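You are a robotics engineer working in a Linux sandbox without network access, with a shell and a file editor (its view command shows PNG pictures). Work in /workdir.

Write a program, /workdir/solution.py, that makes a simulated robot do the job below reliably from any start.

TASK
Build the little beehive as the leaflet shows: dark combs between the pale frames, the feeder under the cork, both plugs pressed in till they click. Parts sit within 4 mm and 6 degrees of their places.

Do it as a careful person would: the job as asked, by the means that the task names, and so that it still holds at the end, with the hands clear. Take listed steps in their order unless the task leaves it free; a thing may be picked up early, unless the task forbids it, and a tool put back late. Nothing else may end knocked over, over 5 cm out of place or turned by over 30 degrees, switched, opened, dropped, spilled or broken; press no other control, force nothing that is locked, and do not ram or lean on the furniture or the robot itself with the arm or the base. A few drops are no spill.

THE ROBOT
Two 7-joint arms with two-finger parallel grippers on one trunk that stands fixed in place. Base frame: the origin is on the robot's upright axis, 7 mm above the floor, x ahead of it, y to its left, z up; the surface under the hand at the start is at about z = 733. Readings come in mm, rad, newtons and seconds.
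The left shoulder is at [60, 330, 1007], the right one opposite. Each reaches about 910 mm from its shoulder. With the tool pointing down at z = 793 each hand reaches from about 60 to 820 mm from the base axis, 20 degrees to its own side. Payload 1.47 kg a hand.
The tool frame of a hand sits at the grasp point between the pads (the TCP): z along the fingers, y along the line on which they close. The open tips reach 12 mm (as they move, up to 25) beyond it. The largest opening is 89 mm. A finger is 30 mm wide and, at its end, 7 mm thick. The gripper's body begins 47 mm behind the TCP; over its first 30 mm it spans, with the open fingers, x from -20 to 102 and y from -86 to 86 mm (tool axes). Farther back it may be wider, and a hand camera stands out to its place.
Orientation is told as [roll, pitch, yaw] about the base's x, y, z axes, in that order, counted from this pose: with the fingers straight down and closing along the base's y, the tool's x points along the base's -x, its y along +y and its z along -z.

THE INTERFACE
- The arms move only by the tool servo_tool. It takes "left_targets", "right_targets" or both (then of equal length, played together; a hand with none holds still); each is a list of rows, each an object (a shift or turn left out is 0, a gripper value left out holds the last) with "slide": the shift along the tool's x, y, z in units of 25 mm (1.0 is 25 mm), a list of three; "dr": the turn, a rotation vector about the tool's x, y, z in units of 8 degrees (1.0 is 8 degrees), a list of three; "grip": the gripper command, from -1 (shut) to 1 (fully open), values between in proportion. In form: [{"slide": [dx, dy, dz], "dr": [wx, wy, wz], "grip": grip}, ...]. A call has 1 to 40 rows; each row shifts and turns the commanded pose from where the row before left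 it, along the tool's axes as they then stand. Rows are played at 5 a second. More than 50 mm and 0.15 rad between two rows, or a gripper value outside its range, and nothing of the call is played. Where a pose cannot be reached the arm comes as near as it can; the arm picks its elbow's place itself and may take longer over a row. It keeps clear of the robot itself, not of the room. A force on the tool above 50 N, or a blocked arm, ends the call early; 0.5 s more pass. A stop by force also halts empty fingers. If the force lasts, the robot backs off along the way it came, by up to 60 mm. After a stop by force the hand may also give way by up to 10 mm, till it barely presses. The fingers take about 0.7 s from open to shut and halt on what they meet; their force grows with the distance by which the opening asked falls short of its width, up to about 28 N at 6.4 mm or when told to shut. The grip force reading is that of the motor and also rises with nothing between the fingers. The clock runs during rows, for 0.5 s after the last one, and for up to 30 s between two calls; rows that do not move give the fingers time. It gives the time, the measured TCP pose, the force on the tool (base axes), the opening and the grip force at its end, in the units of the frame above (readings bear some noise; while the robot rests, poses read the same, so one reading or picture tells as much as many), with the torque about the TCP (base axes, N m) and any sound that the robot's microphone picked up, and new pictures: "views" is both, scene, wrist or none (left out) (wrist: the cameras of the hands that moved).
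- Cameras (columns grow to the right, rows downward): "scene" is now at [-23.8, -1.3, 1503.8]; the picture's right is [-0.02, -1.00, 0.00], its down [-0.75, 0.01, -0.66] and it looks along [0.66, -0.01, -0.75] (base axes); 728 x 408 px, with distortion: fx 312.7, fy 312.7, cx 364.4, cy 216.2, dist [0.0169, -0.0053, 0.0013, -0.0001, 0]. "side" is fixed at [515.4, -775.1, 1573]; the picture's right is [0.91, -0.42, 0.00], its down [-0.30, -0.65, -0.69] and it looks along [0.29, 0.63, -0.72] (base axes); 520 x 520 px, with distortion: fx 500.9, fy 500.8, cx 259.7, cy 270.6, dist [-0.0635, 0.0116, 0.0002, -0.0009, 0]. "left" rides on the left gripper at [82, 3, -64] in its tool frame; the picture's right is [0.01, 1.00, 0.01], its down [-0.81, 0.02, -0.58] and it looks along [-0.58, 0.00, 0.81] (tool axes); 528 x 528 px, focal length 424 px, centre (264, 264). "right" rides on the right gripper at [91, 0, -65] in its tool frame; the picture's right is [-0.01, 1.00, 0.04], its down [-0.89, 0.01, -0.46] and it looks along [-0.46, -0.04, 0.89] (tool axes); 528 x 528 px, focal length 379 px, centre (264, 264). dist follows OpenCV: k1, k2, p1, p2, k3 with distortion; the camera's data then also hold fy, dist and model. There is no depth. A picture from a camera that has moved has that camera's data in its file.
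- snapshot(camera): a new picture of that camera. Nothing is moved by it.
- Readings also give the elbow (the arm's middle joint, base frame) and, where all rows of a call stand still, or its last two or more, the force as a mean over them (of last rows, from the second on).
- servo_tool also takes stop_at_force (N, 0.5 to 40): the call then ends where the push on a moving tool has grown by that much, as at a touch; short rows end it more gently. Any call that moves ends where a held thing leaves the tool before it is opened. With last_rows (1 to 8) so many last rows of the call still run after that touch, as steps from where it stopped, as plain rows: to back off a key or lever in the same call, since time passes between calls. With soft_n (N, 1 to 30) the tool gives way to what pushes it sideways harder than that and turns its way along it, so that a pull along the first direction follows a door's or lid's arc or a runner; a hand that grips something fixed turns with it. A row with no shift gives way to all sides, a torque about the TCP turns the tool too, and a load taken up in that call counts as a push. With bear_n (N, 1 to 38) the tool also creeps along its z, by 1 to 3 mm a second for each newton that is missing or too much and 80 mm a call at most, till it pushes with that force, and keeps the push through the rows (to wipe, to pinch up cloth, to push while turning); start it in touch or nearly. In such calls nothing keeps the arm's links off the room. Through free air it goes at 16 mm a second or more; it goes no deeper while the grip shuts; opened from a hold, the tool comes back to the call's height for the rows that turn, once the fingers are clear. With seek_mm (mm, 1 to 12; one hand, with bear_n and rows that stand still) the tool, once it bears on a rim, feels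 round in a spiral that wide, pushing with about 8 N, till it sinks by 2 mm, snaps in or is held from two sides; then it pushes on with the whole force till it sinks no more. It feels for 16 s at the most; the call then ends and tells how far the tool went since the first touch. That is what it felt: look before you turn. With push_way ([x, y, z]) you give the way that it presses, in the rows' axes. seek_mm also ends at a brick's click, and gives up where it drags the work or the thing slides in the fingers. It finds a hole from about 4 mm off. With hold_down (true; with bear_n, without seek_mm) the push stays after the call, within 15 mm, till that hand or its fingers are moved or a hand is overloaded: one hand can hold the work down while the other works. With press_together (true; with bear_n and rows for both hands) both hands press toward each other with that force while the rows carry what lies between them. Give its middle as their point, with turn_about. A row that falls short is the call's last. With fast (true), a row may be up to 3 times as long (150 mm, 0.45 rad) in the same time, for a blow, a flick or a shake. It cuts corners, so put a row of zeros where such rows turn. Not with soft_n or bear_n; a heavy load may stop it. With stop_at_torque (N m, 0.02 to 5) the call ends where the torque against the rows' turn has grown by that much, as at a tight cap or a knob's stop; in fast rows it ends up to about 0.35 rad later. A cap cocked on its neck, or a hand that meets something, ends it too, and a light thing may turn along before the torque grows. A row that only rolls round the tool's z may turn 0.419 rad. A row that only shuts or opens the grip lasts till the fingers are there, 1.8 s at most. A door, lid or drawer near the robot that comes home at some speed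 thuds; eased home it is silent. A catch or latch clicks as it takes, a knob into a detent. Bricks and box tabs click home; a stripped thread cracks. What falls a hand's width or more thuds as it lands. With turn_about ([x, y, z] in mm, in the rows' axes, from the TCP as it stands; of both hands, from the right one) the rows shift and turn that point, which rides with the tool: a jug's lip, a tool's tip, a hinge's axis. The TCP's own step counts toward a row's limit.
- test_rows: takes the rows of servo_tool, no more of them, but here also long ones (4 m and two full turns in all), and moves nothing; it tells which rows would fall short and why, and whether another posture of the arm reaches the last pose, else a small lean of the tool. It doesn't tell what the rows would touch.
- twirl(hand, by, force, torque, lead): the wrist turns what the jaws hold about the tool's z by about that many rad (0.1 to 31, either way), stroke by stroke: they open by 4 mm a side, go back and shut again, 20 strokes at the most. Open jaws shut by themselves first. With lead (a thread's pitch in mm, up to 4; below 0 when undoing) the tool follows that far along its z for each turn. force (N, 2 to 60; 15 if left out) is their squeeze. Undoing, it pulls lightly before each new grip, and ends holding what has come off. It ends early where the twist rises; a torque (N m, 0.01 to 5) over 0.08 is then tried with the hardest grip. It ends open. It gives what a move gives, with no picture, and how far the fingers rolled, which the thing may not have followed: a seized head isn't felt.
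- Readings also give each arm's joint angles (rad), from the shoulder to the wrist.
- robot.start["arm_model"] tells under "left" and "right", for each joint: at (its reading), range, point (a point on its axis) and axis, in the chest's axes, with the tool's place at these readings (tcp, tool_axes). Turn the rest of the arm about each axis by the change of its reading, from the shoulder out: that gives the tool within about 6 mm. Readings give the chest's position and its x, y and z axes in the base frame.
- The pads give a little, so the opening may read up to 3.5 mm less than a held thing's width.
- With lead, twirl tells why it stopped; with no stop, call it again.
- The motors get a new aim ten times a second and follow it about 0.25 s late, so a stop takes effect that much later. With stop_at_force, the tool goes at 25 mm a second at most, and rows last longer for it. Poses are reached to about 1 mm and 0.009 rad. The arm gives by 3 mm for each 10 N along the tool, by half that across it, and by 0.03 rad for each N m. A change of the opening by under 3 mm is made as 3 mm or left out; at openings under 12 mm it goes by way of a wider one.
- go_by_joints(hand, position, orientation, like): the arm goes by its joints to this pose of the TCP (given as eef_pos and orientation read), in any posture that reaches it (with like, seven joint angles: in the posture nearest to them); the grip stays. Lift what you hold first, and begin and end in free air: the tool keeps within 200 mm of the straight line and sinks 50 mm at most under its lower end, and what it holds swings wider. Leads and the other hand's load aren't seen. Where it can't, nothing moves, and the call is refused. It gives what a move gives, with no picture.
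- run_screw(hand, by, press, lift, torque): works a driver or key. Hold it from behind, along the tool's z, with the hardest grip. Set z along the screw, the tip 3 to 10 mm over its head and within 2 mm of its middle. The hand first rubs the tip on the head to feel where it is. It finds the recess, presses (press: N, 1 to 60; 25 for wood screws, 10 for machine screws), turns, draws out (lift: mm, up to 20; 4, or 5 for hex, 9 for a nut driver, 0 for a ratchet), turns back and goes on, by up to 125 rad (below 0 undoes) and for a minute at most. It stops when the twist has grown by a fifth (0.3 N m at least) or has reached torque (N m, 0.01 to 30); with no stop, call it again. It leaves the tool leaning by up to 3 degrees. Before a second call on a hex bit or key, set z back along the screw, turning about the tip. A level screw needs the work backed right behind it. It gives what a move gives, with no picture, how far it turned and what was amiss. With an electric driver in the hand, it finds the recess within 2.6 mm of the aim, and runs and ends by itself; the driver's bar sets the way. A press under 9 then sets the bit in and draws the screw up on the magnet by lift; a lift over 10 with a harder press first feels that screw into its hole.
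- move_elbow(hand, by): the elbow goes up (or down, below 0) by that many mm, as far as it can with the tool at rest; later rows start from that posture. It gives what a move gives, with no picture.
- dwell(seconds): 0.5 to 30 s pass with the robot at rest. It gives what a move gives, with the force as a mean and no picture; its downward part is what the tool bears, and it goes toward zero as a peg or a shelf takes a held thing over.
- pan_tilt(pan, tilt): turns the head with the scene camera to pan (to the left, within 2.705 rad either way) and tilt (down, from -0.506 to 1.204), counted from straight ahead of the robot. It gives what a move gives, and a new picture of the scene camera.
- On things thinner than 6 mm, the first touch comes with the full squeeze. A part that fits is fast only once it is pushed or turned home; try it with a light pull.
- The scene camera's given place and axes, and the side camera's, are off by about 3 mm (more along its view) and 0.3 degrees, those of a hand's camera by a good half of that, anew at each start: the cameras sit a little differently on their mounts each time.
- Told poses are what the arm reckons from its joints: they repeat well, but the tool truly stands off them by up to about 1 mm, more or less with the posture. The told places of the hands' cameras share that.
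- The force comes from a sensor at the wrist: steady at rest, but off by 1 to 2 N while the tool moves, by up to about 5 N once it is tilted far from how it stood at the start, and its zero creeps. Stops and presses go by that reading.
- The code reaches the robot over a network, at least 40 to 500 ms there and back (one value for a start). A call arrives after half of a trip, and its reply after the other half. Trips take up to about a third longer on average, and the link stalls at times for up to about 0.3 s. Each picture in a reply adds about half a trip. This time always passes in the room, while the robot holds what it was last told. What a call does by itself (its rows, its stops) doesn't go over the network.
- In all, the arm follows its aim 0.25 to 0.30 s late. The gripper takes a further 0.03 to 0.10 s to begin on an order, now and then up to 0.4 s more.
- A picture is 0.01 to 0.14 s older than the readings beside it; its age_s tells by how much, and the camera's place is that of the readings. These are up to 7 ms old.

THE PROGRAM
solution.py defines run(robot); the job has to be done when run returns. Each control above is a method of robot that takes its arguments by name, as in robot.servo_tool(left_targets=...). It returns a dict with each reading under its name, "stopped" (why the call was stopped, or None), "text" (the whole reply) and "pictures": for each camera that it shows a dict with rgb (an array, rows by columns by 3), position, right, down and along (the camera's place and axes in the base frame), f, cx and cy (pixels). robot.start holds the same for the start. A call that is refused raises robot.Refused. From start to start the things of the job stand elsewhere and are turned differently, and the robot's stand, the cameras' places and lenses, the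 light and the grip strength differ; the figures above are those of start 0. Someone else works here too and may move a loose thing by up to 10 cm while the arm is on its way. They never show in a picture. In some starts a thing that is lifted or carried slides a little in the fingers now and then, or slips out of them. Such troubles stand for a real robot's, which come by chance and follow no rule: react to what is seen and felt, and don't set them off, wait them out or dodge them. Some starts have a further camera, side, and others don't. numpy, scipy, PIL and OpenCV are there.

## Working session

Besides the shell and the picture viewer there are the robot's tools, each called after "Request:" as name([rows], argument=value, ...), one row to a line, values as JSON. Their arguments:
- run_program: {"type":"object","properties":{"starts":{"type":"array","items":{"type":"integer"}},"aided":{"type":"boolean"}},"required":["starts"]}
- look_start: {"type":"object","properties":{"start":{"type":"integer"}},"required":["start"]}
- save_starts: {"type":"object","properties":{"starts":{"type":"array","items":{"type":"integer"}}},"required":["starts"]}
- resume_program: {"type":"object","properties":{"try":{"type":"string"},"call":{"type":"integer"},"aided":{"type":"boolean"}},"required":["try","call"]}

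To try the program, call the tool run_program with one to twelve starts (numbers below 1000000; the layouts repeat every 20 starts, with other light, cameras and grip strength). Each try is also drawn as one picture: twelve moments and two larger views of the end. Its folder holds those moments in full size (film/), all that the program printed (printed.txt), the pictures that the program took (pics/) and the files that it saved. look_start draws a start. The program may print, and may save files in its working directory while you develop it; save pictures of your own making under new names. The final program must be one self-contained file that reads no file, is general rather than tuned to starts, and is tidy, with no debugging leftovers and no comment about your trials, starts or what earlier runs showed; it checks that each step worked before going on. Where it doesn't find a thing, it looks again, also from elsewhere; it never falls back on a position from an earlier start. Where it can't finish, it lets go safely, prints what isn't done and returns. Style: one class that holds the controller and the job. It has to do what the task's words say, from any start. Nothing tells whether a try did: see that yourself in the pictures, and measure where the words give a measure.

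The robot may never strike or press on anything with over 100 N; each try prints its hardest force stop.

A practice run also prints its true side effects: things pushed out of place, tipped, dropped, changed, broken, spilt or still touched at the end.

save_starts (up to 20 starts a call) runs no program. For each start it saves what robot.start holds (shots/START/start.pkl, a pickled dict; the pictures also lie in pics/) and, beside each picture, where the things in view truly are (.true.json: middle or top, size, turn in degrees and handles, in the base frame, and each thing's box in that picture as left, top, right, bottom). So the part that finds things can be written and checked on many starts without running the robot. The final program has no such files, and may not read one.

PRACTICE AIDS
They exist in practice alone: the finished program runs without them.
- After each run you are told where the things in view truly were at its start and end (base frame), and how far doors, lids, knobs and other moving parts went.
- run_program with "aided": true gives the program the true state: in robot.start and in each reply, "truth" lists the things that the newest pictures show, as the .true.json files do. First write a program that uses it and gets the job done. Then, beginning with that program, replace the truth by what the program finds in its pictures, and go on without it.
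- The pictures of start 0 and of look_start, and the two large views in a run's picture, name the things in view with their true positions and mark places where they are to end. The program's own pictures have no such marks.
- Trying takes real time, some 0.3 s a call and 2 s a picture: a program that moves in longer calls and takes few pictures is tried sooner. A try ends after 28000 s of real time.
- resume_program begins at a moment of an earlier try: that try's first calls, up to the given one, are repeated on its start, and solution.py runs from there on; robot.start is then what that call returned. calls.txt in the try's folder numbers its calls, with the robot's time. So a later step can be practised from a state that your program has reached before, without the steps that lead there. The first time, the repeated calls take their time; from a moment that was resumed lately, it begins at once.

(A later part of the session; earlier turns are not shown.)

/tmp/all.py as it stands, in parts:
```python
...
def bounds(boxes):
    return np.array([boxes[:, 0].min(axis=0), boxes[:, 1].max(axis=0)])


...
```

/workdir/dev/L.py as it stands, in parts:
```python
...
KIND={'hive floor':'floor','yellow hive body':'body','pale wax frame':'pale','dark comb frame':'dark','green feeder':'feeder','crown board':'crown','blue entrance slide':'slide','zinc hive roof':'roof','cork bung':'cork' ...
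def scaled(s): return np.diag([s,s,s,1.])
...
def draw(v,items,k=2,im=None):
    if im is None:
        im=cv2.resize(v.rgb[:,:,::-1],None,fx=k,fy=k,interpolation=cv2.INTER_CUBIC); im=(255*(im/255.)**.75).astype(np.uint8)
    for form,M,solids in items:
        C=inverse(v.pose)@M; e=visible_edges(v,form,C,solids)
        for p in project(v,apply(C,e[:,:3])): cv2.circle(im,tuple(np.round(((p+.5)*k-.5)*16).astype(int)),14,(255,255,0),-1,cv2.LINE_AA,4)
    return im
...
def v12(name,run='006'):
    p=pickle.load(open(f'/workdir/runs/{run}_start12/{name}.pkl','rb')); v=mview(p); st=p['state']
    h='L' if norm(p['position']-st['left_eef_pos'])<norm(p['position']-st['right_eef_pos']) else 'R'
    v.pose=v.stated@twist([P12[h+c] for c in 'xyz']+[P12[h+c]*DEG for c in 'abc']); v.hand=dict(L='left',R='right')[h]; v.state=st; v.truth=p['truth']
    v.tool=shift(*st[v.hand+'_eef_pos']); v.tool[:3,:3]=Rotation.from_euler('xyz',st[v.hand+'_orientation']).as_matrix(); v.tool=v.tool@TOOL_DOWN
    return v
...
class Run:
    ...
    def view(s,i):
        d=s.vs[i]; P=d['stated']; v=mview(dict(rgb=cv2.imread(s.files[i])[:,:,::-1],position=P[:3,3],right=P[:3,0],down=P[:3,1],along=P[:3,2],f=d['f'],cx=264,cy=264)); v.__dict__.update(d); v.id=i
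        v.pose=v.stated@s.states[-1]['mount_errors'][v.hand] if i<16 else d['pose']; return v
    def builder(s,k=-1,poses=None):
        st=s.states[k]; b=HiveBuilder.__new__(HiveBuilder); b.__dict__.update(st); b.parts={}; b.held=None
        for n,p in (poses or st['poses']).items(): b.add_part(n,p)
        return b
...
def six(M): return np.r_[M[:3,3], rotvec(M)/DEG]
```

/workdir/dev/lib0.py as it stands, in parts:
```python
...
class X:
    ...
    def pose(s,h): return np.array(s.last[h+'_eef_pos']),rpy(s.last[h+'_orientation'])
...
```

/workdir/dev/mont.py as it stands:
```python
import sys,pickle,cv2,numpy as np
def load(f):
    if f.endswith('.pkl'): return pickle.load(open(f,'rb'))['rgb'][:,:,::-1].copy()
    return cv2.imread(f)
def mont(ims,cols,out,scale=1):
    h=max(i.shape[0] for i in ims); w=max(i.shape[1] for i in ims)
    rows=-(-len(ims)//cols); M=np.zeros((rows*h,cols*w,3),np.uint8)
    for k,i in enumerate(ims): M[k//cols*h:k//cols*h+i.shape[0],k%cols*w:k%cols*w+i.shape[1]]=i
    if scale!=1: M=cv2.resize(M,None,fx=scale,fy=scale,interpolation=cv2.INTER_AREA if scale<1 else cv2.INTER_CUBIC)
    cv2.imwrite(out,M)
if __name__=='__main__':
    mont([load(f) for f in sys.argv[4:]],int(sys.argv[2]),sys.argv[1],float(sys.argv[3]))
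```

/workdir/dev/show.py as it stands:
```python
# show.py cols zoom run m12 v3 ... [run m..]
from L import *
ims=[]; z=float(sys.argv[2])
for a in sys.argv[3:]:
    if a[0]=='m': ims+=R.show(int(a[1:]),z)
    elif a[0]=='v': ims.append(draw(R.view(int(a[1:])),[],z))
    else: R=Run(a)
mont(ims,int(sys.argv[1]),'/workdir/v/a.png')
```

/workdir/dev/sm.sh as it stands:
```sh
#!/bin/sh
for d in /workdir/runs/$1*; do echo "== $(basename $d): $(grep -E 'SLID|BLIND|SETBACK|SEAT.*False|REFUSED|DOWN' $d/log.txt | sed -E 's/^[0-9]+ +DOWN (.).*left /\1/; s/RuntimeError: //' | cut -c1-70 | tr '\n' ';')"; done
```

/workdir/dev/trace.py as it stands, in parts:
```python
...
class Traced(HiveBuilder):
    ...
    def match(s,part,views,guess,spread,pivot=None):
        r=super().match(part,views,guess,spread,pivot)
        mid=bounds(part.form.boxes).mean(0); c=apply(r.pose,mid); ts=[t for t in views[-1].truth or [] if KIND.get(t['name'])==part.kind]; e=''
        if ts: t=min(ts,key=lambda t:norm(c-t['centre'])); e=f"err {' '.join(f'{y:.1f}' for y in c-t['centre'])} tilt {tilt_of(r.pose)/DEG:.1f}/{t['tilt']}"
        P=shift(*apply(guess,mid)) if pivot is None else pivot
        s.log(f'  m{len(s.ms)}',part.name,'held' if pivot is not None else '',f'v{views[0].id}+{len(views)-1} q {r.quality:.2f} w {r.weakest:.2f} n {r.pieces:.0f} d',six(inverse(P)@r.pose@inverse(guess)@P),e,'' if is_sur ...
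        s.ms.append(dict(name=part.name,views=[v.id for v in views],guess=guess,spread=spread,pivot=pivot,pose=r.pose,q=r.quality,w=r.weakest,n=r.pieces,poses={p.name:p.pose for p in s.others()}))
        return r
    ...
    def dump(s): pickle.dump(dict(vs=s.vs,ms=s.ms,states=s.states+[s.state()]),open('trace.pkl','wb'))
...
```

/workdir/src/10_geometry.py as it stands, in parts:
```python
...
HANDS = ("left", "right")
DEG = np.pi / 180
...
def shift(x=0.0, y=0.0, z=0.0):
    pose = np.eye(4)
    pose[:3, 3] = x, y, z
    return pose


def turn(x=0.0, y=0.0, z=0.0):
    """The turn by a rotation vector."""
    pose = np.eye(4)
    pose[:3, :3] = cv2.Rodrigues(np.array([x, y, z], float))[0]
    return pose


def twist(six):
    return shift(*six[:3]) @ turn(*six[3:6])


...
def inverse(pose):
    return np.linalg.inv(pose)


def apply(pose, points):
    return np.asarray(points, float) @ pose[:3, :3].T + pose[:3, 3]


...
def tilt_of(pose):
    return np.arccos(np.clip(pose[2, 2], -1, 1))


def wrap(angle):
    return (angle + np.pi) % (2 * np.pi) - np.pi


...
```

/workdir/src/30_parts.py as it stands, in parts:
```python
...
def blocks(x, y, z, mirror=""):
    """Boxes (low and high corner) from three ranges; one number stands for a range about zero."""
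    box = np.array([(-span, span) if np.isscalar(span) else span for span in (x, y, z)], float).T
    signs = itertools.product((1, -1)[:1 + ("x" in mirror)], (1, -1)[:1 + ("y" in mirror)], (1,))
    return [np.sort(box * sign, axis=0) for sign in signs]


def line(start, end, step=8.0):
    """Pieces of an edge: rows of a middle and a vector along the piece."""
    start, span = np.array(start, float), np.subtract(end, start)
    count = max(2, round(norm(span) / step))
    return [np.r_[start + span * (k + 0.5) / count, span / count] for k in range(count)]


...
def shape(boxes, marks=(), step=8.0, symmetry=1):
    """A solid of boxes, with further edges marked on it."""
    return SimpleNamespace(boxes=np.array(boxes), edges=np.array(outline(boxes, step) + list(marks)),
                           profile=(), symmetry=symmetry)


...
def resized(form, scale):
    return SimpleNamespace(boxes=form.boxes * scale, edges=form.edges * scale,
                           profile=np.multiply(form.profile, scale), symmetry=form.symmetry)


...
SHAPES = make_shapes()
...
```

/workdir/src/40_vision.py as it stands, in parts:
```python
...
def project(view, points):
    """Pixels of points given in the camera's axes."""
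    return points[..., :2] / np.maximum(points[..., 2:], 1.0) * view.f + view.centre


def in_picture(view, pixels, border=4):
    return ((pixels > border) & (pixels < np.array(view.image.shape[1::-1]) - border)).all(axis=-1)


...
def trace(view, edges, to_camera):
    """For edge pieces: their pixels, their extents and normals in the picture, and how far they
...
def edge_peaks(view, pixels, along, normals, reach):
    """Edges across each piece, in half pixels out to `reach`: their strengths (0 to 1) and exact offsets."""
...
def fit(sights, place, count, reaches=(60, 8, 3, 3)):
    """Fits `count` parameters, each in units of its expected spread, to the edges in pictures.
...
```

```bash
cd /workdir && for s in 0 8 10; do echo "== $s"; grep -B7 -E "slipped" runs/016_start$s/log.txt | sed -E 's/ +/ /g; s/ w [0-9.]+ n/ n/; s/ off .*//' | cut -c1-170; done; grep -A12 -m1 slipped runs/016_start0/log.txt | sed -E 's/ +/ /g; s/ w [0-9.]+ n/ n/; s/ off .*//' | cut -c1-170
```

```text
== 0
247 . sr [0 0 85] at [725.3 -362.1 892.2] F [0 0.1 -0.1] g 28.8
248 m119 dark 2 v75+0 q 0.56 n 86 d [1 0.6 0 0 0 0.2] err 0.4 0.5 -0.9 tilt 0.0/0
249 . sr [0 0 40] stop6 at [725.1 -361.9 850.9] F [0.4 0 0.3] g 28.8
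250 m120 dark 2 v76+0 q 0.60 n 68 d [0.8 0.8 0 0 0 0.2] err 0.2 0.7 -0.9 tilt 0.0/0
251 . sr [0 0 0] at [725.2 -361.9 851.4] F [0.2 0.2 0.3] g 17.6
252 . sr [0 0 -12] at [725 -362.2 863.1] F [0.1 -0.3 -0.3] g 17.6
253 . sr [0 0 -113] at [724.9 -362.1 864.8] F [-0.2 0.4 -0.2] g 0.0 the held thing left the tool
253 SETBACK RuntimeError: the dark 2 slipped out of the fingers
--
265 . sr [0 0 85] at [726.5 -361.9 892.3] F [-0.1 -0.3 0.3] g 28.8
266 m122 dark 2 v79+0 q 0.54 n 86 d [-0.4 0.1 0 0 0 -0.1] err 1.0 1.0 -0.9 tilt 0.0/0
267 . sr [0 0 40] stop6 at [726.1 -361.8 851] F [0.5 0.4 0] g 28.8
268 m123 dark 2 v80+0 q 0.64 n 67 d [-0.3 0.1 0 0 0 0.1] err 1.1 1.0 -0.9 tilt 0.0/0
269 . sr [0 0 0] at [726.1 -361.8 851.4] F [0.4 0.3 -0.3] g 17.6
270 . sr [0 0 -12] at [725.7 -361.8 863.6] F [0.2 0 -0.8] g 17.6
271 . sr [0 0 -113] at [725.9 -361.7 909.4] F [0.3 -0.1 -0.5] g 0.0 the held thing left the tool
271 SETBACK RuntimeError: the dark 2 slipped out of the fingers
== 8
432 . sl [3.1 0 -11.6] at [820.3 270.2 815.7] F [0 -0.8 -3.5] g 85.6
433 . sl [9.8 0 -36.7] at [820.3 270 853.4] F [0.1 -0.9 -3.6] g 85.6
434 m222 roof held v130+0 q 0.52 n 48 d [-0.5 0.1 0 0.2 0 -0.1] err 0.1 -0.9 0.1 tilt 0.2/0
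434 m223 roof held v130+0 q 0.71 n 49 d [-1 0.9 0.5 0 0.9 0.1] err -0.2 -1.7 -0.7 tilt 0.9/0
434 m224 roof held v130+0 q 0.70 n 49 d [0 0 0 0 0 0] err -0.2 -1.7 -0.7 tilt 0.9/0
435 . gl at [870.8 272 1039.1] F [1.8 -0.9 -6.9] g 85.6
436 . gl at [697 59.1 1002.9] F [-0.6 -2.8 0.5] g 22.1 DQ 0.91 the held thing left the tool {'heard': 'thud', 'stopped (left hand)': 'the held thing left the tool; the co
436 SETBACK RuntimeError: the roof slipped out of the fingers
== 10
67 m43 body v25+0 q 0.58 n 112 d [0.2 0.4 0 0 0 0] err -0.1 0.2 -0.2 tilt 0.0/0
68 . sr [0 0 0] at [803.1 -405.4 848.2] F [-0.4 -0.4 1.3] g 11.5
69 . sr [3.1 0 -11.6] at [802.6 -405.6 860.4] F [-0.1 0 -3.9] g 11.5
70 . sr [11.1 0 -41.5] at [802.8 -405.6 902.5] F [-0.1 0.2 -4.7] g 11.5
71 m44 body held v26+0 q 0.62 n 86 d [1.3 0.3 0 -0.2 0.4 0] err 1.5 -0.2 0.3 tilt 0.6/1
71 m45 body held v26+0 q 0.68 n 86 d [1.4 -0.8 0.7 -0.3 -0.5 0] err 1.8 -0.3 0.0 tilt 0.8/1
72 . gr at [842.1 -405.4 1096.8] F [-0.2 0.1 -0.8] g 0.0 the held thing left the tool {'heard': 'thud', 'stopped (right hand)': 'the held thing left the tool; the command
72 SETBACK RuntimeError: the body slipped out of the fingers
253 SETBACK RuntimeError: the dark 2 slipped out of the fingers
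254 . sr [0 0 0] at [725 -362.1 864.6] F [-0.4 0.2 0.2] g 7.9
255 . sr [0 0.1 -44.8] at [725.1 -362.2 910.6] F [0 0 -0.4] g 7.9
256 . sr [0 0 0] at [725.1 -362.2 910.3] F [0.2 0 -0.3] g 88.9
257 . gr at [724.2 -372 973] F [-0.1 0.2 0.1] g 88.9
259 . gr at [759.7 -373.9 1133.6] F [0 0.3 -0.3] g 88.9
260 . gr at [603 -372.2 899] F [0.6 0.2 -0.6] g 88.9
261 m121 dark 2 v77+1 q 0.60 n 396 d [0.9 0 0 0 0 0.4] err 1.3 0.9 -0.9 tilt 0.0/0
261 TAKE dark 2 right cost 0.8 lean 0 width 17.8 t 416.6
262 . sr [0 0 0] at [603.1 -372.2 899] F [0.5 0.3 -0.5] g 28.8
263 . gr at [761.5 -363.2 1138.1] F [0.4 0.2 -0.8] g 28.8
264 . gr at [726.2 -361.7 977] F [-0.1 -0.3 -0.4] g 28.8
265 . sr [0 0 85] at [726.5 -361.9 892.3] F [-0.1 -0.3 0.3] g 28.8
```

```bash
cd /workdir && f() { sed -E 's/ +/ /g; s/ off .*//' | cut -c1-150; }; grep -B4 -E "SETBACK" runs/016_start9/log.txt | f | head -24; echo; grep -E " m[0-9]+ dark 1" runs/016_start9/log.txt | f | head -4; echo == 11; grep -B5 -m1 -E "missed the roof" runs/016_start11/log.txt | f; echo == 14; grep -B4 -E "SEAT feeder" runs/016_start14/log.txt | f
```

```text
127 . sr [0 0 0] at [684.7 -358 979.9] F [0.2 0.4 -0.3] g 30.1
128 . gr at [691.9 -330.7 990.1] F [0 0.2 0.2] g 29.6
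129 . sr [0 0 85] at [692.5 -330.2 905.1] F [0.4 0 0.4] g 29.6
130 m71 pale 1 v42+0 q 0.54 w 0.05 n 106 d [0.5 -0.5 0 0 0 -0.2] err -5.1 -3.0 0.4 tilt 0.0/0 UNSURE
130 SETBACK RuntimeError: the pale 1 is no longer where it was
--
211 m92 dark 1 v60+15 q 0.31 w 0.14 n 785 d [-7.3 4.6 -0.1 0 0 4.6] err 217.7 226.6 -14.7 tilt 0.0/0 UNSURE
211 m93 dark 1 v60+15 q 0.30 w 0.13 n 769 d [-6.3 4.3 0.6 0 0 4.4] err 218.7 210.3 -14.1 tilt 0.0/0 UNSURE
211 m94 dark 1 v60+15 q 0.28 w 0.11 n 743 d [-7.8 0.2 1.5 0 0 -1.2] err 221.2 174.2 -13.2 tilt 0.0/0 UNSURE
211 m95 dark 1 v60+15 q 0.30 w 0.13 n 751 d [-8.5 1.7 -0.1 0 0 -4.5] err 220.5 191.7 -14.8 tilt 0.0/0 UNSURE
211 SETBACK RuntimeError: the dark 1 was not found
--
263 m102 dark 1 v84+15 q 0.31 w 0.14 n 763 d [-6.7 -0.5 1.9 0 0 4.7] err 218.3 205.5 -12.7 tilt 0.0/0 UNSURE
263 m103 dark 1 v84+15 q 0.30 w 0.13 n 773 d [-8.1 -0.1 2 0 0 4.6] err 216.9 221.9 -12.7 tilt 0.0/0 UNSURE
263 m104 dark 1 v84+15 q 0.28 w 0.13 n 739 d [-7.7 1.4 1.4 0 0 -1.1] err 221.3 171.4 -13.3 tilt 0.0/0 UNSURE
263 m105 dark 1 v84+15 q 0.21 w 0.13 n 743 d [-5.3 1.6 -0.6 0 0 0.4] err 223.7 187.6 -15.3 tilt 0.0/0 UNSURE
263 SETBACK RuntimeError: the dark 1 was not found
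--
313 m112 dark 1 v108+15 q 0.31 w 0.13 n 778 d [-7.5 -1.1 0.9 0 0 4.6] err 217.5 220.9 -13.8 tilt 0.0/0 UNSURE
313 m113 dark 1 v108+15 q 0.30 w 0.12 n 742 d [-8.6 6.6 1.1 0 0 4.7] err 220.4 184.6 -13.5 tilt 0.0/0 UNSURE
313 m114 dark 1 v108+15 q 0.31 w 0.14 n 761 d [-6.3 -0.7 1 0 0 4.7] err 218.7 205.3 -13.7 tilt 0.0/0 UNSURE
313 m115 dark 1 v108+15 q 0.30 w 0.11 n 744 d [-8.8 -1.1 0.9 0 0 -7.3] err 220.2 188.9 -13.8 tilt 0.0/0 UNSURE
313 SETBACK RuntimeError: the dark 1 was not found
--

165 m86 dark 1 v52+1 q 0.31 w 0.34 n 326 d [-0.4 -0.5 0 0 0 0] err -1.0 -2.0 0.4 tilt 0.0/0 UNSURE
173 m87 dark 1 v54+3 q 0.30 w 0.17 n 282 d [1.2 -6.4 -0.5 0 0 1.3] err -125.8 199.6 -15.1 tilt 0.0/0 UNSURE
173 m88 dark 1 v54+3 q 0.37 w 0.20 n 205 d [-1.2 0.4 0.7 0 0 0.3] err -128.2 222.4 -14.0 tilt 0.0/0
173 m89 dark 1 v54+3 q 0.28 w 0.11 n 307 d [-0.9 0.6 -0.2 0 0 3.9] err -123.9 186.6 -14.9 tilt 0.0/0 UNSURE
== 11
450 . sl [-5.7 0 8.2] at [868.5 217.6 847.3] F [-0.4 -0.7 -0.2] g 88.4
451 m226 roof v138+0 q 0.64 w 0.62 n 80 d [-0.8 -0.8 0 0 0 0.1] err -1.2 -0.9 0.2 tilt 0.0/0
452 . sl [-22.9 0 32.8] stop6 at [868.4 218.3 807.6] F [-0.5 -0.4 -0.2] g 88.4
453 m227 roof v139+0 q 0.52 w 0.48 n 56 d [-0.6 0.9 0 0 0 0.1] err -1.0 0.7 0.2 tilt 0.0/0
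454 . sl [0 0 0] at [868.1 218.1 807.7] F [-1.3 0.1 0] g 86.8
454 SETBACK RuntimeError: the fingers missed the roof
== 14
368 . gl at [437.3 128.1 997.3] F [-0.4 -0.8 0.5] g 88.7
369 m196 body v106+1 q 0.62 w 0.56 n 643 d [1.1 2.3 0 0 0 -0.3] err 1.7 1.8 -0.6 tilt 0.1/0
369 m197 feeder v106+1 q 0.58 w 0.49 n 338 d [0.9 0.3 0 0.6 -0.3 -0.1] err 1.7 1.2 -1.4 tilt 0.6/0
369 m198 feeder v106+1 q 0.72 w 0.31 n 331 d [-0.4 -0.8 -3.8 0 -0.4 0.1] err 0.5 0.1 -5.1 tilt 0.4/0
369 SEAT feeder False [-0.7 -0.3 -3.8 -0.4 -0.1 0.1]
```

```bash
cd /workdir/dev && python3 show.py 2 1.3 016_start9 m86 016_start14 m198
```

```text
(no output)
```

View /workdir/v/a.png

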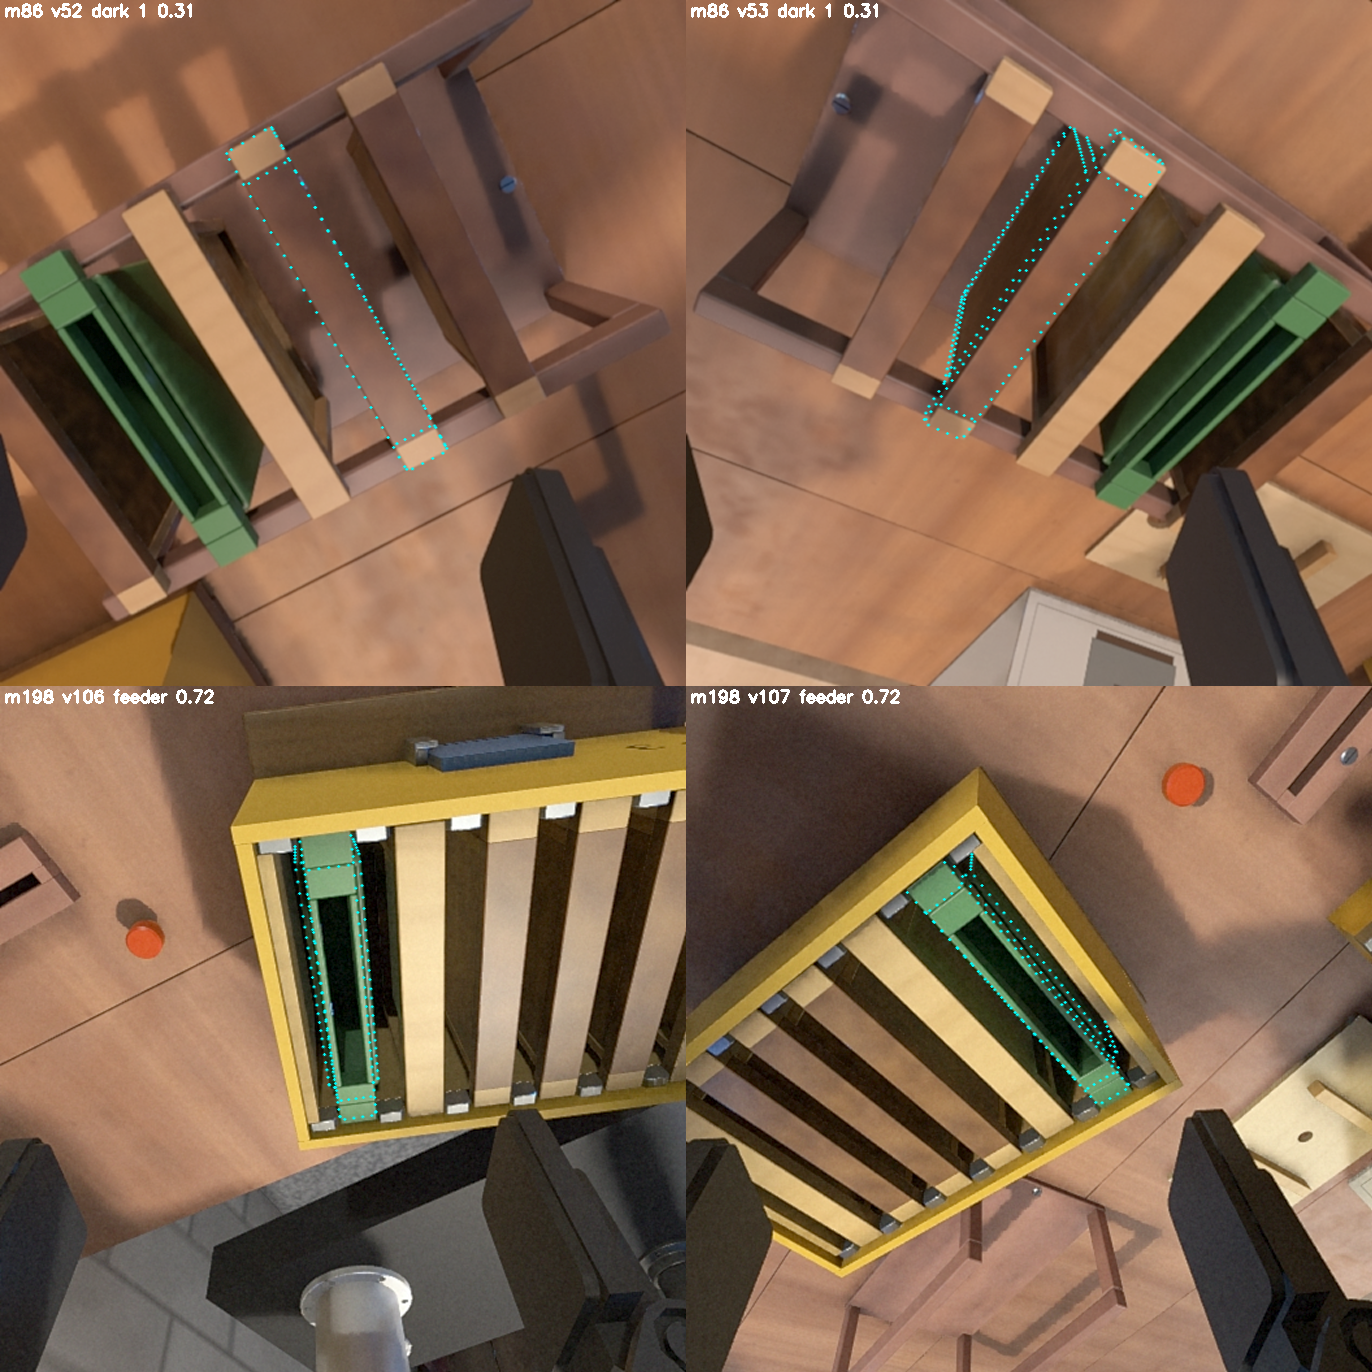

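```bash
cd /workdir/dev && cat > cal1.py <<'E'
from L import *
import json
for s in sys.argv[1:]:
    R=Run('016_start'+s); st=R.states[-1]
    print('==',s,'scale %.4f table %.1f'%(st['scale'],st['table']),[sorted(set(json.load(open(f.replace('.png','.json'))))-{'position','right','down','along','f','cx','cy'}) for f in (R.files[0],R.files[8])])
    # per view image shift against the parts, placed by truth
    for m in R.ms:
        if m['name']=='body' and len(m['views'])==2 and m['spread'][2]==0:
            b=R.builder(poses=m['poses']); p=b.parts['body']; out=[]
            for i in m['views']:
                v=R.view(i); t=[t for t in v.truth if KIND.get(t['name'])=='body']
                if not t: continue
                r=b.match(p,[v],m['pose'],(2,2,0,0,0,.5)); e=apply(r.pose,bounds(p.form.boxes).mean(0))-t[0]['centre']
                T=v.fingers[0]; h=np.arctan2(-T[0,1],T[1,1])+np.pi
                out.append(f"{v.hand[0]} h{wrap(h)/DEG:5.0f} l{180-tilt_of(T)/DEG:3.0f} z{v.pose[2,3]-st['table']:4.0f} e {e[0]:4.1f} {e[1]:4.1f} in-cam {(turn(z=-h)[:2,:2]@e[:2]).round(1)} q{r.quality:.2f}")
            print(' | '.join(out))
E
python3 cal1.py 14 9
```

```text
== 14 scale 1.0007 table 732.9 [['age_s'], ['age_s']]
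r h   30 l 45 z 426 e  0.7 -0.2 in-cam [ 0.5 -0.5] q0.82 | r h   -0 l 45 z 426 e  0.8  0.0 in-cam [0.8 0. ] q0.84
r h  120 l 20 z 473 e -0.4  0.4 in-cam [0.6 0.2] q0.79 | r h  120 l 62 z 400 e -0.5  0.5 in-cam [0.6 0.2] q0.79
l h -120 l  0 z 273 e -0.0  0.2 in-cam [-0.1 -0.1] q0.64 | l h   -0 l  0 z 274 e  1.4  1.0 in-cam [1.4 1. ] q0.73
r h  150 l  0 z 339 e -0.6  0.3 in-cam [0.7 0. ] q0.73 | r h   -0 l  0 z 340 e  0.0 -0.1 in-cam [ 0.  -0.1] q0.74
r h   -0 l 20 z 363 e -0.2 -0.7 in-cam [-0.2 -0.7] q0.73 | r h  -60 l 62 z 312 e -0.2 -1.2 in-cam [ 1.  -0.8] q0.72
r h    0 l  0 z 347 e  0.4 -0.8 in-cam [ 0.4 -0.8] q0.71 | r h -180 l  0 z 346 e -0.1 -0.6 in-cam [0.1 0.6] q0.77
r h  -30 l  0 z 345 e  0.5 -0.8 in-cam [ 0.8 -0.4] q0.70 | r h  120 l  0 z 345 e  0.3 -0.3 in-cam [-0.4 -0.1] q0.71
r h    0 l  0 z 343 e  0.7  0.3 in-cam [0.7 0.3] q0.69 | r h  150 l  0 z 343 e  0.1  0.5 in-cam [ 0.2 -0.5] q0.70
l h  -30 l  0 z 326 e  1.4  0.7 in-cam [0.9 1.3] q0.69 | l h  120 l  0 z 327 e  1.5  2.0 in-cam [ 1.  -2.3] q0.70
== 9 scale 0.9777 table 740.9 [['age_s'], ['age_s']]
r h   30 l 45 z 411 e -0.5 -0.6 in-cam [-0.7 -0.3] q0.64 | r h   60 l 62 z 373 e -0.6 -0.0 in-cam [-0.3  0.5] q0.60
r h  -90 l 20 z 425 e -0.9 -2.3 in-cam [ 2.3 -0.9] q0.63 | r h   90 l  0 z 390 e -0.5 -2.2 in-cam [-2.2  0.5] q0.63
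l h   30 l 20 z 300 e -0.4 -0.4 in-cam [-0.6 -0.2] q0.65 | l h  -60 l 62 z 219 e -2.0  0.7 in-cam [-1.6 -1.3] q0.71
r h   90 l  0 z 326 e  1.1 -1.1 in-cam [-1.1 -1.1] q0.63 | r h  -30 l  0 z 326 e -0.9 -1.4 in-cam [-0.  -1.7] q0.61
```

```bash
cd /workdir/dev && python3 -c "
from L import *
R=Run('016_start9'); 
for t in R.vs[52]['truth'][:3]: print(t)
ims=[]
for s,i in (('9',3),('9',11),('14',3),('5',12)):
    R=Run('016_start'+s); v=R.view(i)
    f=shape(blocks(15.5,(44.45,51.45),(-28,12.1),'y'),step=2)
    im=draw(v,[(f,v.fingers[0],[])],2); ims.append(im[560:])
mont(ims,2,'/workdir/v/a.png')
"
```

```text
{'name': 'hive floor', 'centre': [435.0, 2.0, 755.0], 'size': [231.0, 184.0, 29.0], 'yaw': -177.0, 'tilt': 0, 'foot_top_z': [740.0, 769.0]}
{'name': 'yellow hive body', 'centre': [436.0, -8.0, 820.0], 'size': [231.0, 165.0, 116.0], 'yaw': -177.0, 'tilt': 0, 'foot_top_z': [762.0, 878.0]}
{'name': 'pale wax frame', 'centre': [521.0, -8.0, 823.0], 'size': [18.0, 141.0, 97.0], 'yaw': 3.0, 'tilt': 0, 'foot_top_z': [774.0, 871.0]}
```

View /workdir/v/a.png

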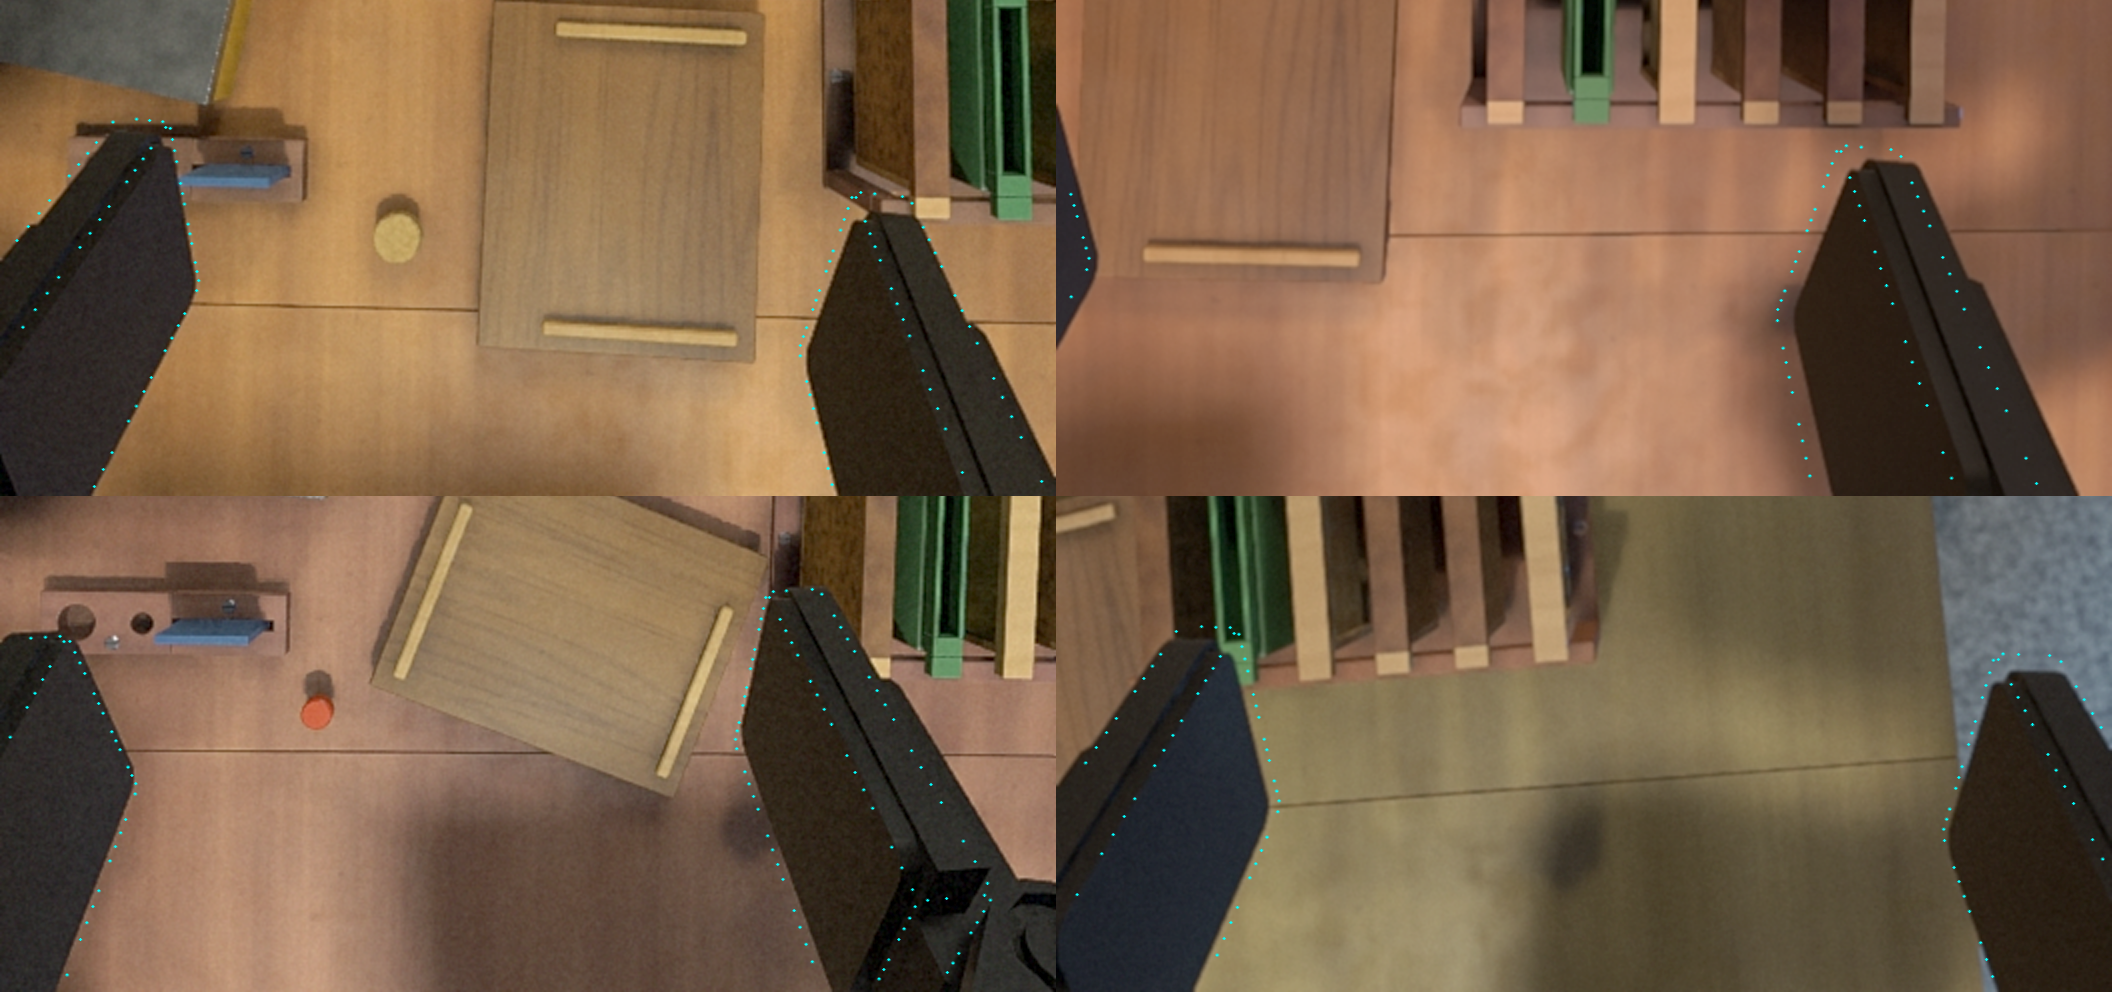

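```bash
cd /workdir/dev && cat > fing.py <<'E'
from L import *
# shared finger shape, free camera per hand and run; uses pictures at several gaps
obs=[]
for s in (0,2,5,6,8,9,11,13,14):
    R=Run(f'016_start{s}')
    for h in HANDS:
        ids=[i for i,d in enumerate(R.vs) if d['hand']==h and i<16][:8:2]
        vs=[R.view(i) for i in ids]
        obs.append((s,h,vs,inverse(vs[0].fingers[0])@vs[0].pose, 2*(vs[0].fingers[1][0,0,1]+1.5)))
def lines(gap,P):
    side=gap/2+P[0]; tip=12.1; w,wb,t,zb,wk,tk=P[1:]
    L=[]
    for sg in (-1,1):
        L+=[line((-11,sg*side,tip),(11,sg*side,tip),2),line((-w,sg*side,tip-30),(-w,sg*side,tip-3),2),
            line((wb,sg*(side+t),tip-8.5),(wb,sg*(side+t),tip-1.5),1.5),line((wb,sg*(side+2.5),tip-zb),(wb,sg*(side+6),tip-zb),1),
            line((wk,sg*(side+tk),tip-35),(wk,sg*(side+tk),tip-13),2)]
    return L
P=np.array([0,15.2,15.2,7,0.3,8.5,14.5])
def form(L): return SimpleNamespace(boxes=np.array(blocks(1,1,(900,901))),edges=np.vstack(L),profile=(),symmetry=1)
sp=np.array([2,2,3,.003,.003,.003])
for it in range(3):
    rows=[]; out=[]
    for s,h,vs,M,gap in obs:
        f=form(lines(gap,P))
        r=fit([(v,f,[]) for v in vs],lambda x:[inverse(M@twist(x*sp))]*len(vs),6)
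        C=inverse(M@twist(r.values*sp)); res=[]
        for k,l in enumerate(lines(gap,P)):
            o=[]
            for v in vs:
                e=np.array(l); e=e[in_picture(v,project(v,apply(C,e[:,:3])))]
                if len(e)<2: continue
                *w,sl=trace(v,e,C); S,O=edge_peaks(v,*w,7); j=S.argmax(1); J=sl.reshape(-1,3,4)[:,:,3]@C[:3,:3]
                ax=0 if k%5==3 else 1; o+=list(O[np.arange(len(j)),j]/J[:,ax]*(1 if ax==0 or k>=5 else -1))
            res.append(np.median(o) if o else np.nan)
        rows.append(res); out.append(np.r_[apply(M@C,[0,0,10])-[0,0,10],r.quality])
    rows=np.array(rows); m=np.nanmedian(rows,0); print(m,np.nanstd(rows,0))
    m=(m[:5]+m[5:])/2; P[3]+=m[2]; P[6]+=m[4]; P[1]-=2*m[1]; P[4]-=m[3]
    print(P)
print(np.array(out)); print(np.mean(out,0))
E
python3 fing.py
```

```text
[-0.01  0.06 -0.01 -0.61 -1.5  -0.01  0.06 -0.03 -0.61 -1.55] [0.02 0.07 0.04 0.14 0.11 0.02 0.09 0.05 0.16 0.09]
[ 0.   15.08 15.2   6.98  0.91  8.5  12.98]
[-0.    0.03 -0.   -0.01  0.02 -0.    0.02 -0.03 -0.02 -0.01] [0.01 0.05 0.06 0.03 0.03 0.02 0.07 0.06 0.05 0.07]
[ 0.   15.03 15.2   6.96  0.93  8.5  12.98]
[-0.    0.01  0.01 -0.    0.02 -0.    0.01 -0.01 -0.01 -0.01] [0.01 0.05 0.06 0.03 0.03 0.02 0.06 0.06 0.05 0.07]
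[ 0.   15.02 15.2   6.96  0.93  8.5  12.99]
[[ 1.08  1.75 -2.07  0.81]
 [ 1.33 -0.51 -1.09  0.91]
 [ 0.23  0.19 -1.6   0.87]
 [ 0.5  -0.54 -2.    0.87]
 [ 1.52  0.03 -0.89  0.76]
 [ 0.19 -0.44 -2.49  0.76]
 [ 1.17  0.44 -1.35  0.88]
 [ 0.41  0.09 -1.69  0.84]
 [ 1.4   1.15 -1.36  0.87]
 [-0.12 -1.07 -1.31  0.87]
 [ 0.03  0.38 -2.    0.87]
 [-0.01  1.25 -1.66  0.82]
 [-1.26  0.42 -0.5   0.9 ]
 [ 0.02  0.07 -2.17  0.78]
 [ 1.16 -0.49 -1.8   0.85]
 [ 0.37 -0.12 -1.43  0.88]
 [ 1.8   0.54  0.07  0.88]
 [ 1.28  0.13 -1.41  0.89]]
[ 0.62  0.18 -1.49  0.85]
```

```bash
cd /workdir/dev && cat > fing2.py <<'E'
from L import *
def lines(gap,P):
    side=gap/2+P[0]; tip=12.1; w,wb,t,zb,wk,tk=P[1:]
    L=[]
    for sg in (-1,1):
        L+=[line((-11,sg*side,tip),(11,sg*side,tip),2),line((-w,sg*side,tip-30),(-w,sg*side,tip-3),2),
            line((wb,sg*(side+t),tip-8.5),(wb,sg*(side+t),tip-1.5),1.5),line((wb,sg*(side+2.5),tip-zb),(wb,sg*(side+6),tip-zb),1),
            line((wk,sg*(side+tk),tip-35),(wk,sg*(side+tk),tip-13),2)]
    return L
P=np.array([0,15.02,15.2,6.96,0.93,8.5,13]); sp=np.array([2,2,3,.003,.003,.003])
def form(L): return SimpleNamespace(boxes=np.array(blocks(1,1,(900,901))),edges=np.vstack(L),profile=(),symmetry=1)
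out=[];keep={}
for s in (0,2,5,6,8,11,13,14):
    R=Run(f'016_start{s}'); b=R.builder(0); old=dict(b.mount_errors)
    # groups: survey (all parts) + each look (body only, own pose)
    groups=[]
    last=max(i for m in R.ms if m['name']=='feeder' for i in m['views'])
    free=[i for i,d in enumerate(R.vs) if i<=last and d['fingers'][1][0,0,1]>40]
    V={i:R.view(i) for i in free}; poses={}
    for m in R.ms:
        for i in m['views']: poses[i]=m['poses']
    def solids(i,n): return [(p,resized(SHAPES[k.split()[0]],b.scale).boxes) for k,p in poses[i].items() if k not in (n,'leaflet')]+[V[i].fingers]
    for n in ('rack','roof','crown'): groups.append((n,b.parts[n].pose,free))
    for m in R.ms:
        if m['name']=='body' and len(m['views'])==2 and m['spread'][2]==0 and m['views'][1]<=last: groups.append(('body',m['pose'],m['views']))
    sights=[(V[i],SHAPES[n],solids(i,n)) for n,_,ids in groups for i in ids]; ix={i:k for k,i in enumerate(free)}
    N=14+3*len(groups)
    def state(x):
        E={h:old[h]@twist(six_*[2,2,3,.003,.003,.003]) for h,six_ in zip(HANDS,x[2:14].reshape(2,6))}
        return E
    def place(x):
        E=state(x); sc=b.scale+.003*x[1]; cams=np.linalg.inv(np.array([V[i].stated@E[V[i].hand] for i in free])+np.pad(0.04*x[N:].reshape(-1,3,1),((0,0),(0,1),(3,0))))
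        return np.vstack([cams[[ix[i] for i in ids]]@(shift(*c[:2],x[0])@p@turn(z=.3*DEG*c[2])@scaled(sc)) for (n,p,ids),c in zip(groups,x[14:N].reshape(-1,3))])
    r=fit(sights,place,N+3*len(free),(9,6,4,3,3)); E=state(r.values); keep[s]=E
    print(s,'q %.2f dz %.2f ds %.4f'%(r.quality,r.values[0],.003*r.values[1]),'view shifts',(0.04*r.values[N:].reshape(-1,3)).std(0))
    for h in HANDS:
        vs=[V[i] for i in free if V[i].hand==h][:8:2]; S=inverse(vs[0].fingers[0])@vs[0].stated; M=S@E[h]; gap=2*(vs[0].fingers[1][0,0,1]+1.5)
        f=form(lines(gap,P)); q=fit([(v,f,[]) for v in vs],lambda x:[inverse(M@twist(x*sp*[1,1,1,.1,.1,.1]))]*len(vs),6); C=inverse(M@twist(q.values*sp*[1,1,1,.1,.1,.1]))
        d=apply(M@C,[0,0,10])-[0,0,10]; out.append(d)
        print('  ',h,sum(V[i].hand==h for i in free),'bundle vs finger',d,'online vs bundle',apply(S@old[h]@inverse(M),[0,0,10])-[0,0,10],'E',six(E[h]))
print(np.mean(out,0),np.std(out,0)); pickle.dump(keep,open('/tmp/keep.pkl','wb'))
E
time python3 fing2.py
```

```text
0 q 0.66 dz 0.55 ds -0.0020 view shifts [0.03 0.02 0.02]
   left 18 bundle vs finger [ 0.96  0.58 -1.68] online vs bundle [ 0.14  1.15 -0.39] E [-0.36 -0.38  3.31  0.03 -0.12  0.  ]
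   right 46 bundle vs finger [ 0.84  0.23 -0.86] online vs bundle [ 0.49 -0.75 -0.23] E [-0.76  0.37  2.21 -0.01 -0.04 -0.08]
2 q 0.67 dz 0.26 ds -0.0014 view shifts [0.03 0.02 0.01]
   left 14 bundle vs finger [ 0.1   0.13 -1.59] online vs bundle [ 0.12  0.04 -0.01] E [ 0.5  -1.35  1.84  0.12 -0.   -0.07]
   right 38 bundle vs finger [ 0.75 -0.15 -1.74] online vs bundle [-0.24 -0.42 -0.25] E [-0.2   2.16 -0.26  0.06 -0.11 -0.04]
5 q 0.57 dz -0.02 ds -0.0006 view shifts [0.02 0.02 0.01]
   left 12 bundle vs finger [ 1.34 -0.19 -1.1 ] online vs bundle [0.22 0.23 0.2 ] E [-0.55 -1.23 -1.42 -0.04 -0.03  0.14]
   right 40 bundle vs finger [ 0.47  0.17 -2.41] online vs bundle [-0.26 -0.64 -0.09] E [-1.55  1.33  0.09  0.22 -0.02 -0.04]
6 q 0.67 dz 0.31 ds -0.0014 view shifts [0.03 0.02 0.02]
   left 22 bundle vs finger [ 0.44  0.04 -1.45] online vs bundle [0.72 0.4  0.11] E [-0.96  0.02  2.67  0.09  0.09  0.12]
   right 30 bundle vs finger [ 0.35  0.31 -1.54] online vs bundle [ 0.03 -0.23 -0.19] E [ 1.44  0.9   2.64 -0.17 -0.02  0.02]
8 q 0.63 dz -0.21 ds -0.0004 view shifts [0.02 0.02 0.02]
   left 12 bundle vs finger [ 0.93  0.09 -1.64] online vs bundle [0.42 1.02 0.31] E [ 1.27  1.41 -2.26 -0.03 -0.21  0.21]
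   right 40 bundle vs finger [ 0.37 -0.83 -1.31] online vs bundle [-0.45 -0.27  0.01] E [-0.07 -0.64 -1.1   0.01 -0.18 -0.06]
11 q 0.60 dz -0.11 ds 0.0003 view shifts [0.03 0.02 0.01]
   left 12 bundle vs finger [-0.74  0.   -0.07] online vs bundle [-0.5   0.41 -0.43] E [ 0.77 -2.19 -2.08 -0.02 -0.03  0.04]
   right 48 bundle vs finger [ 0.56 -0.13 -1.98] online vs bundle [-0.53  0.2  -0.15] E [-0.14  2.7   0.74 -0.08  0.01  0.11]
13 q 0.69 dz 0.30 ds -0.0004 view shifts [0.03 0.02 0.02]
   left 12 bundle vs finger [ 0.79 -0.51 -1.72] online vs bundle [ 0.35  0.02 -0.07] E [ 0.19  0.29  2.1  -0.02  0.15  0.22]
   right 40 bundle vs finger [ 0.28 -0.14 -1.26] online vs bundle [ 0.08  0.   -0.18] E [-1.15  1.5   3.08  0.16  0.11  0.15]
14 q 0.66 dz 0.66 ds -0.0020 view shifts [0.03 0.02 0.02]
   left 20 bundle vs finger [ 0.6  -0.22  0.45] online vs bundle [1.22 0.53 0.04] E [ 1.5  -0.93  2.77 -0.18 -0.02  0.36]
   right 38 bundle vs finger [ 0.82 -0.21 -1.75] online vs bundle [0.42 0.33 0.35] E [-0.98  1.    1.49  0.09 -0.05  0.03]
[ 0.55 -0.05 -1.35] [0.45 0.32 0.68]
real	0m31.279s
user	0m29.281s
sys	0m0.921s
```

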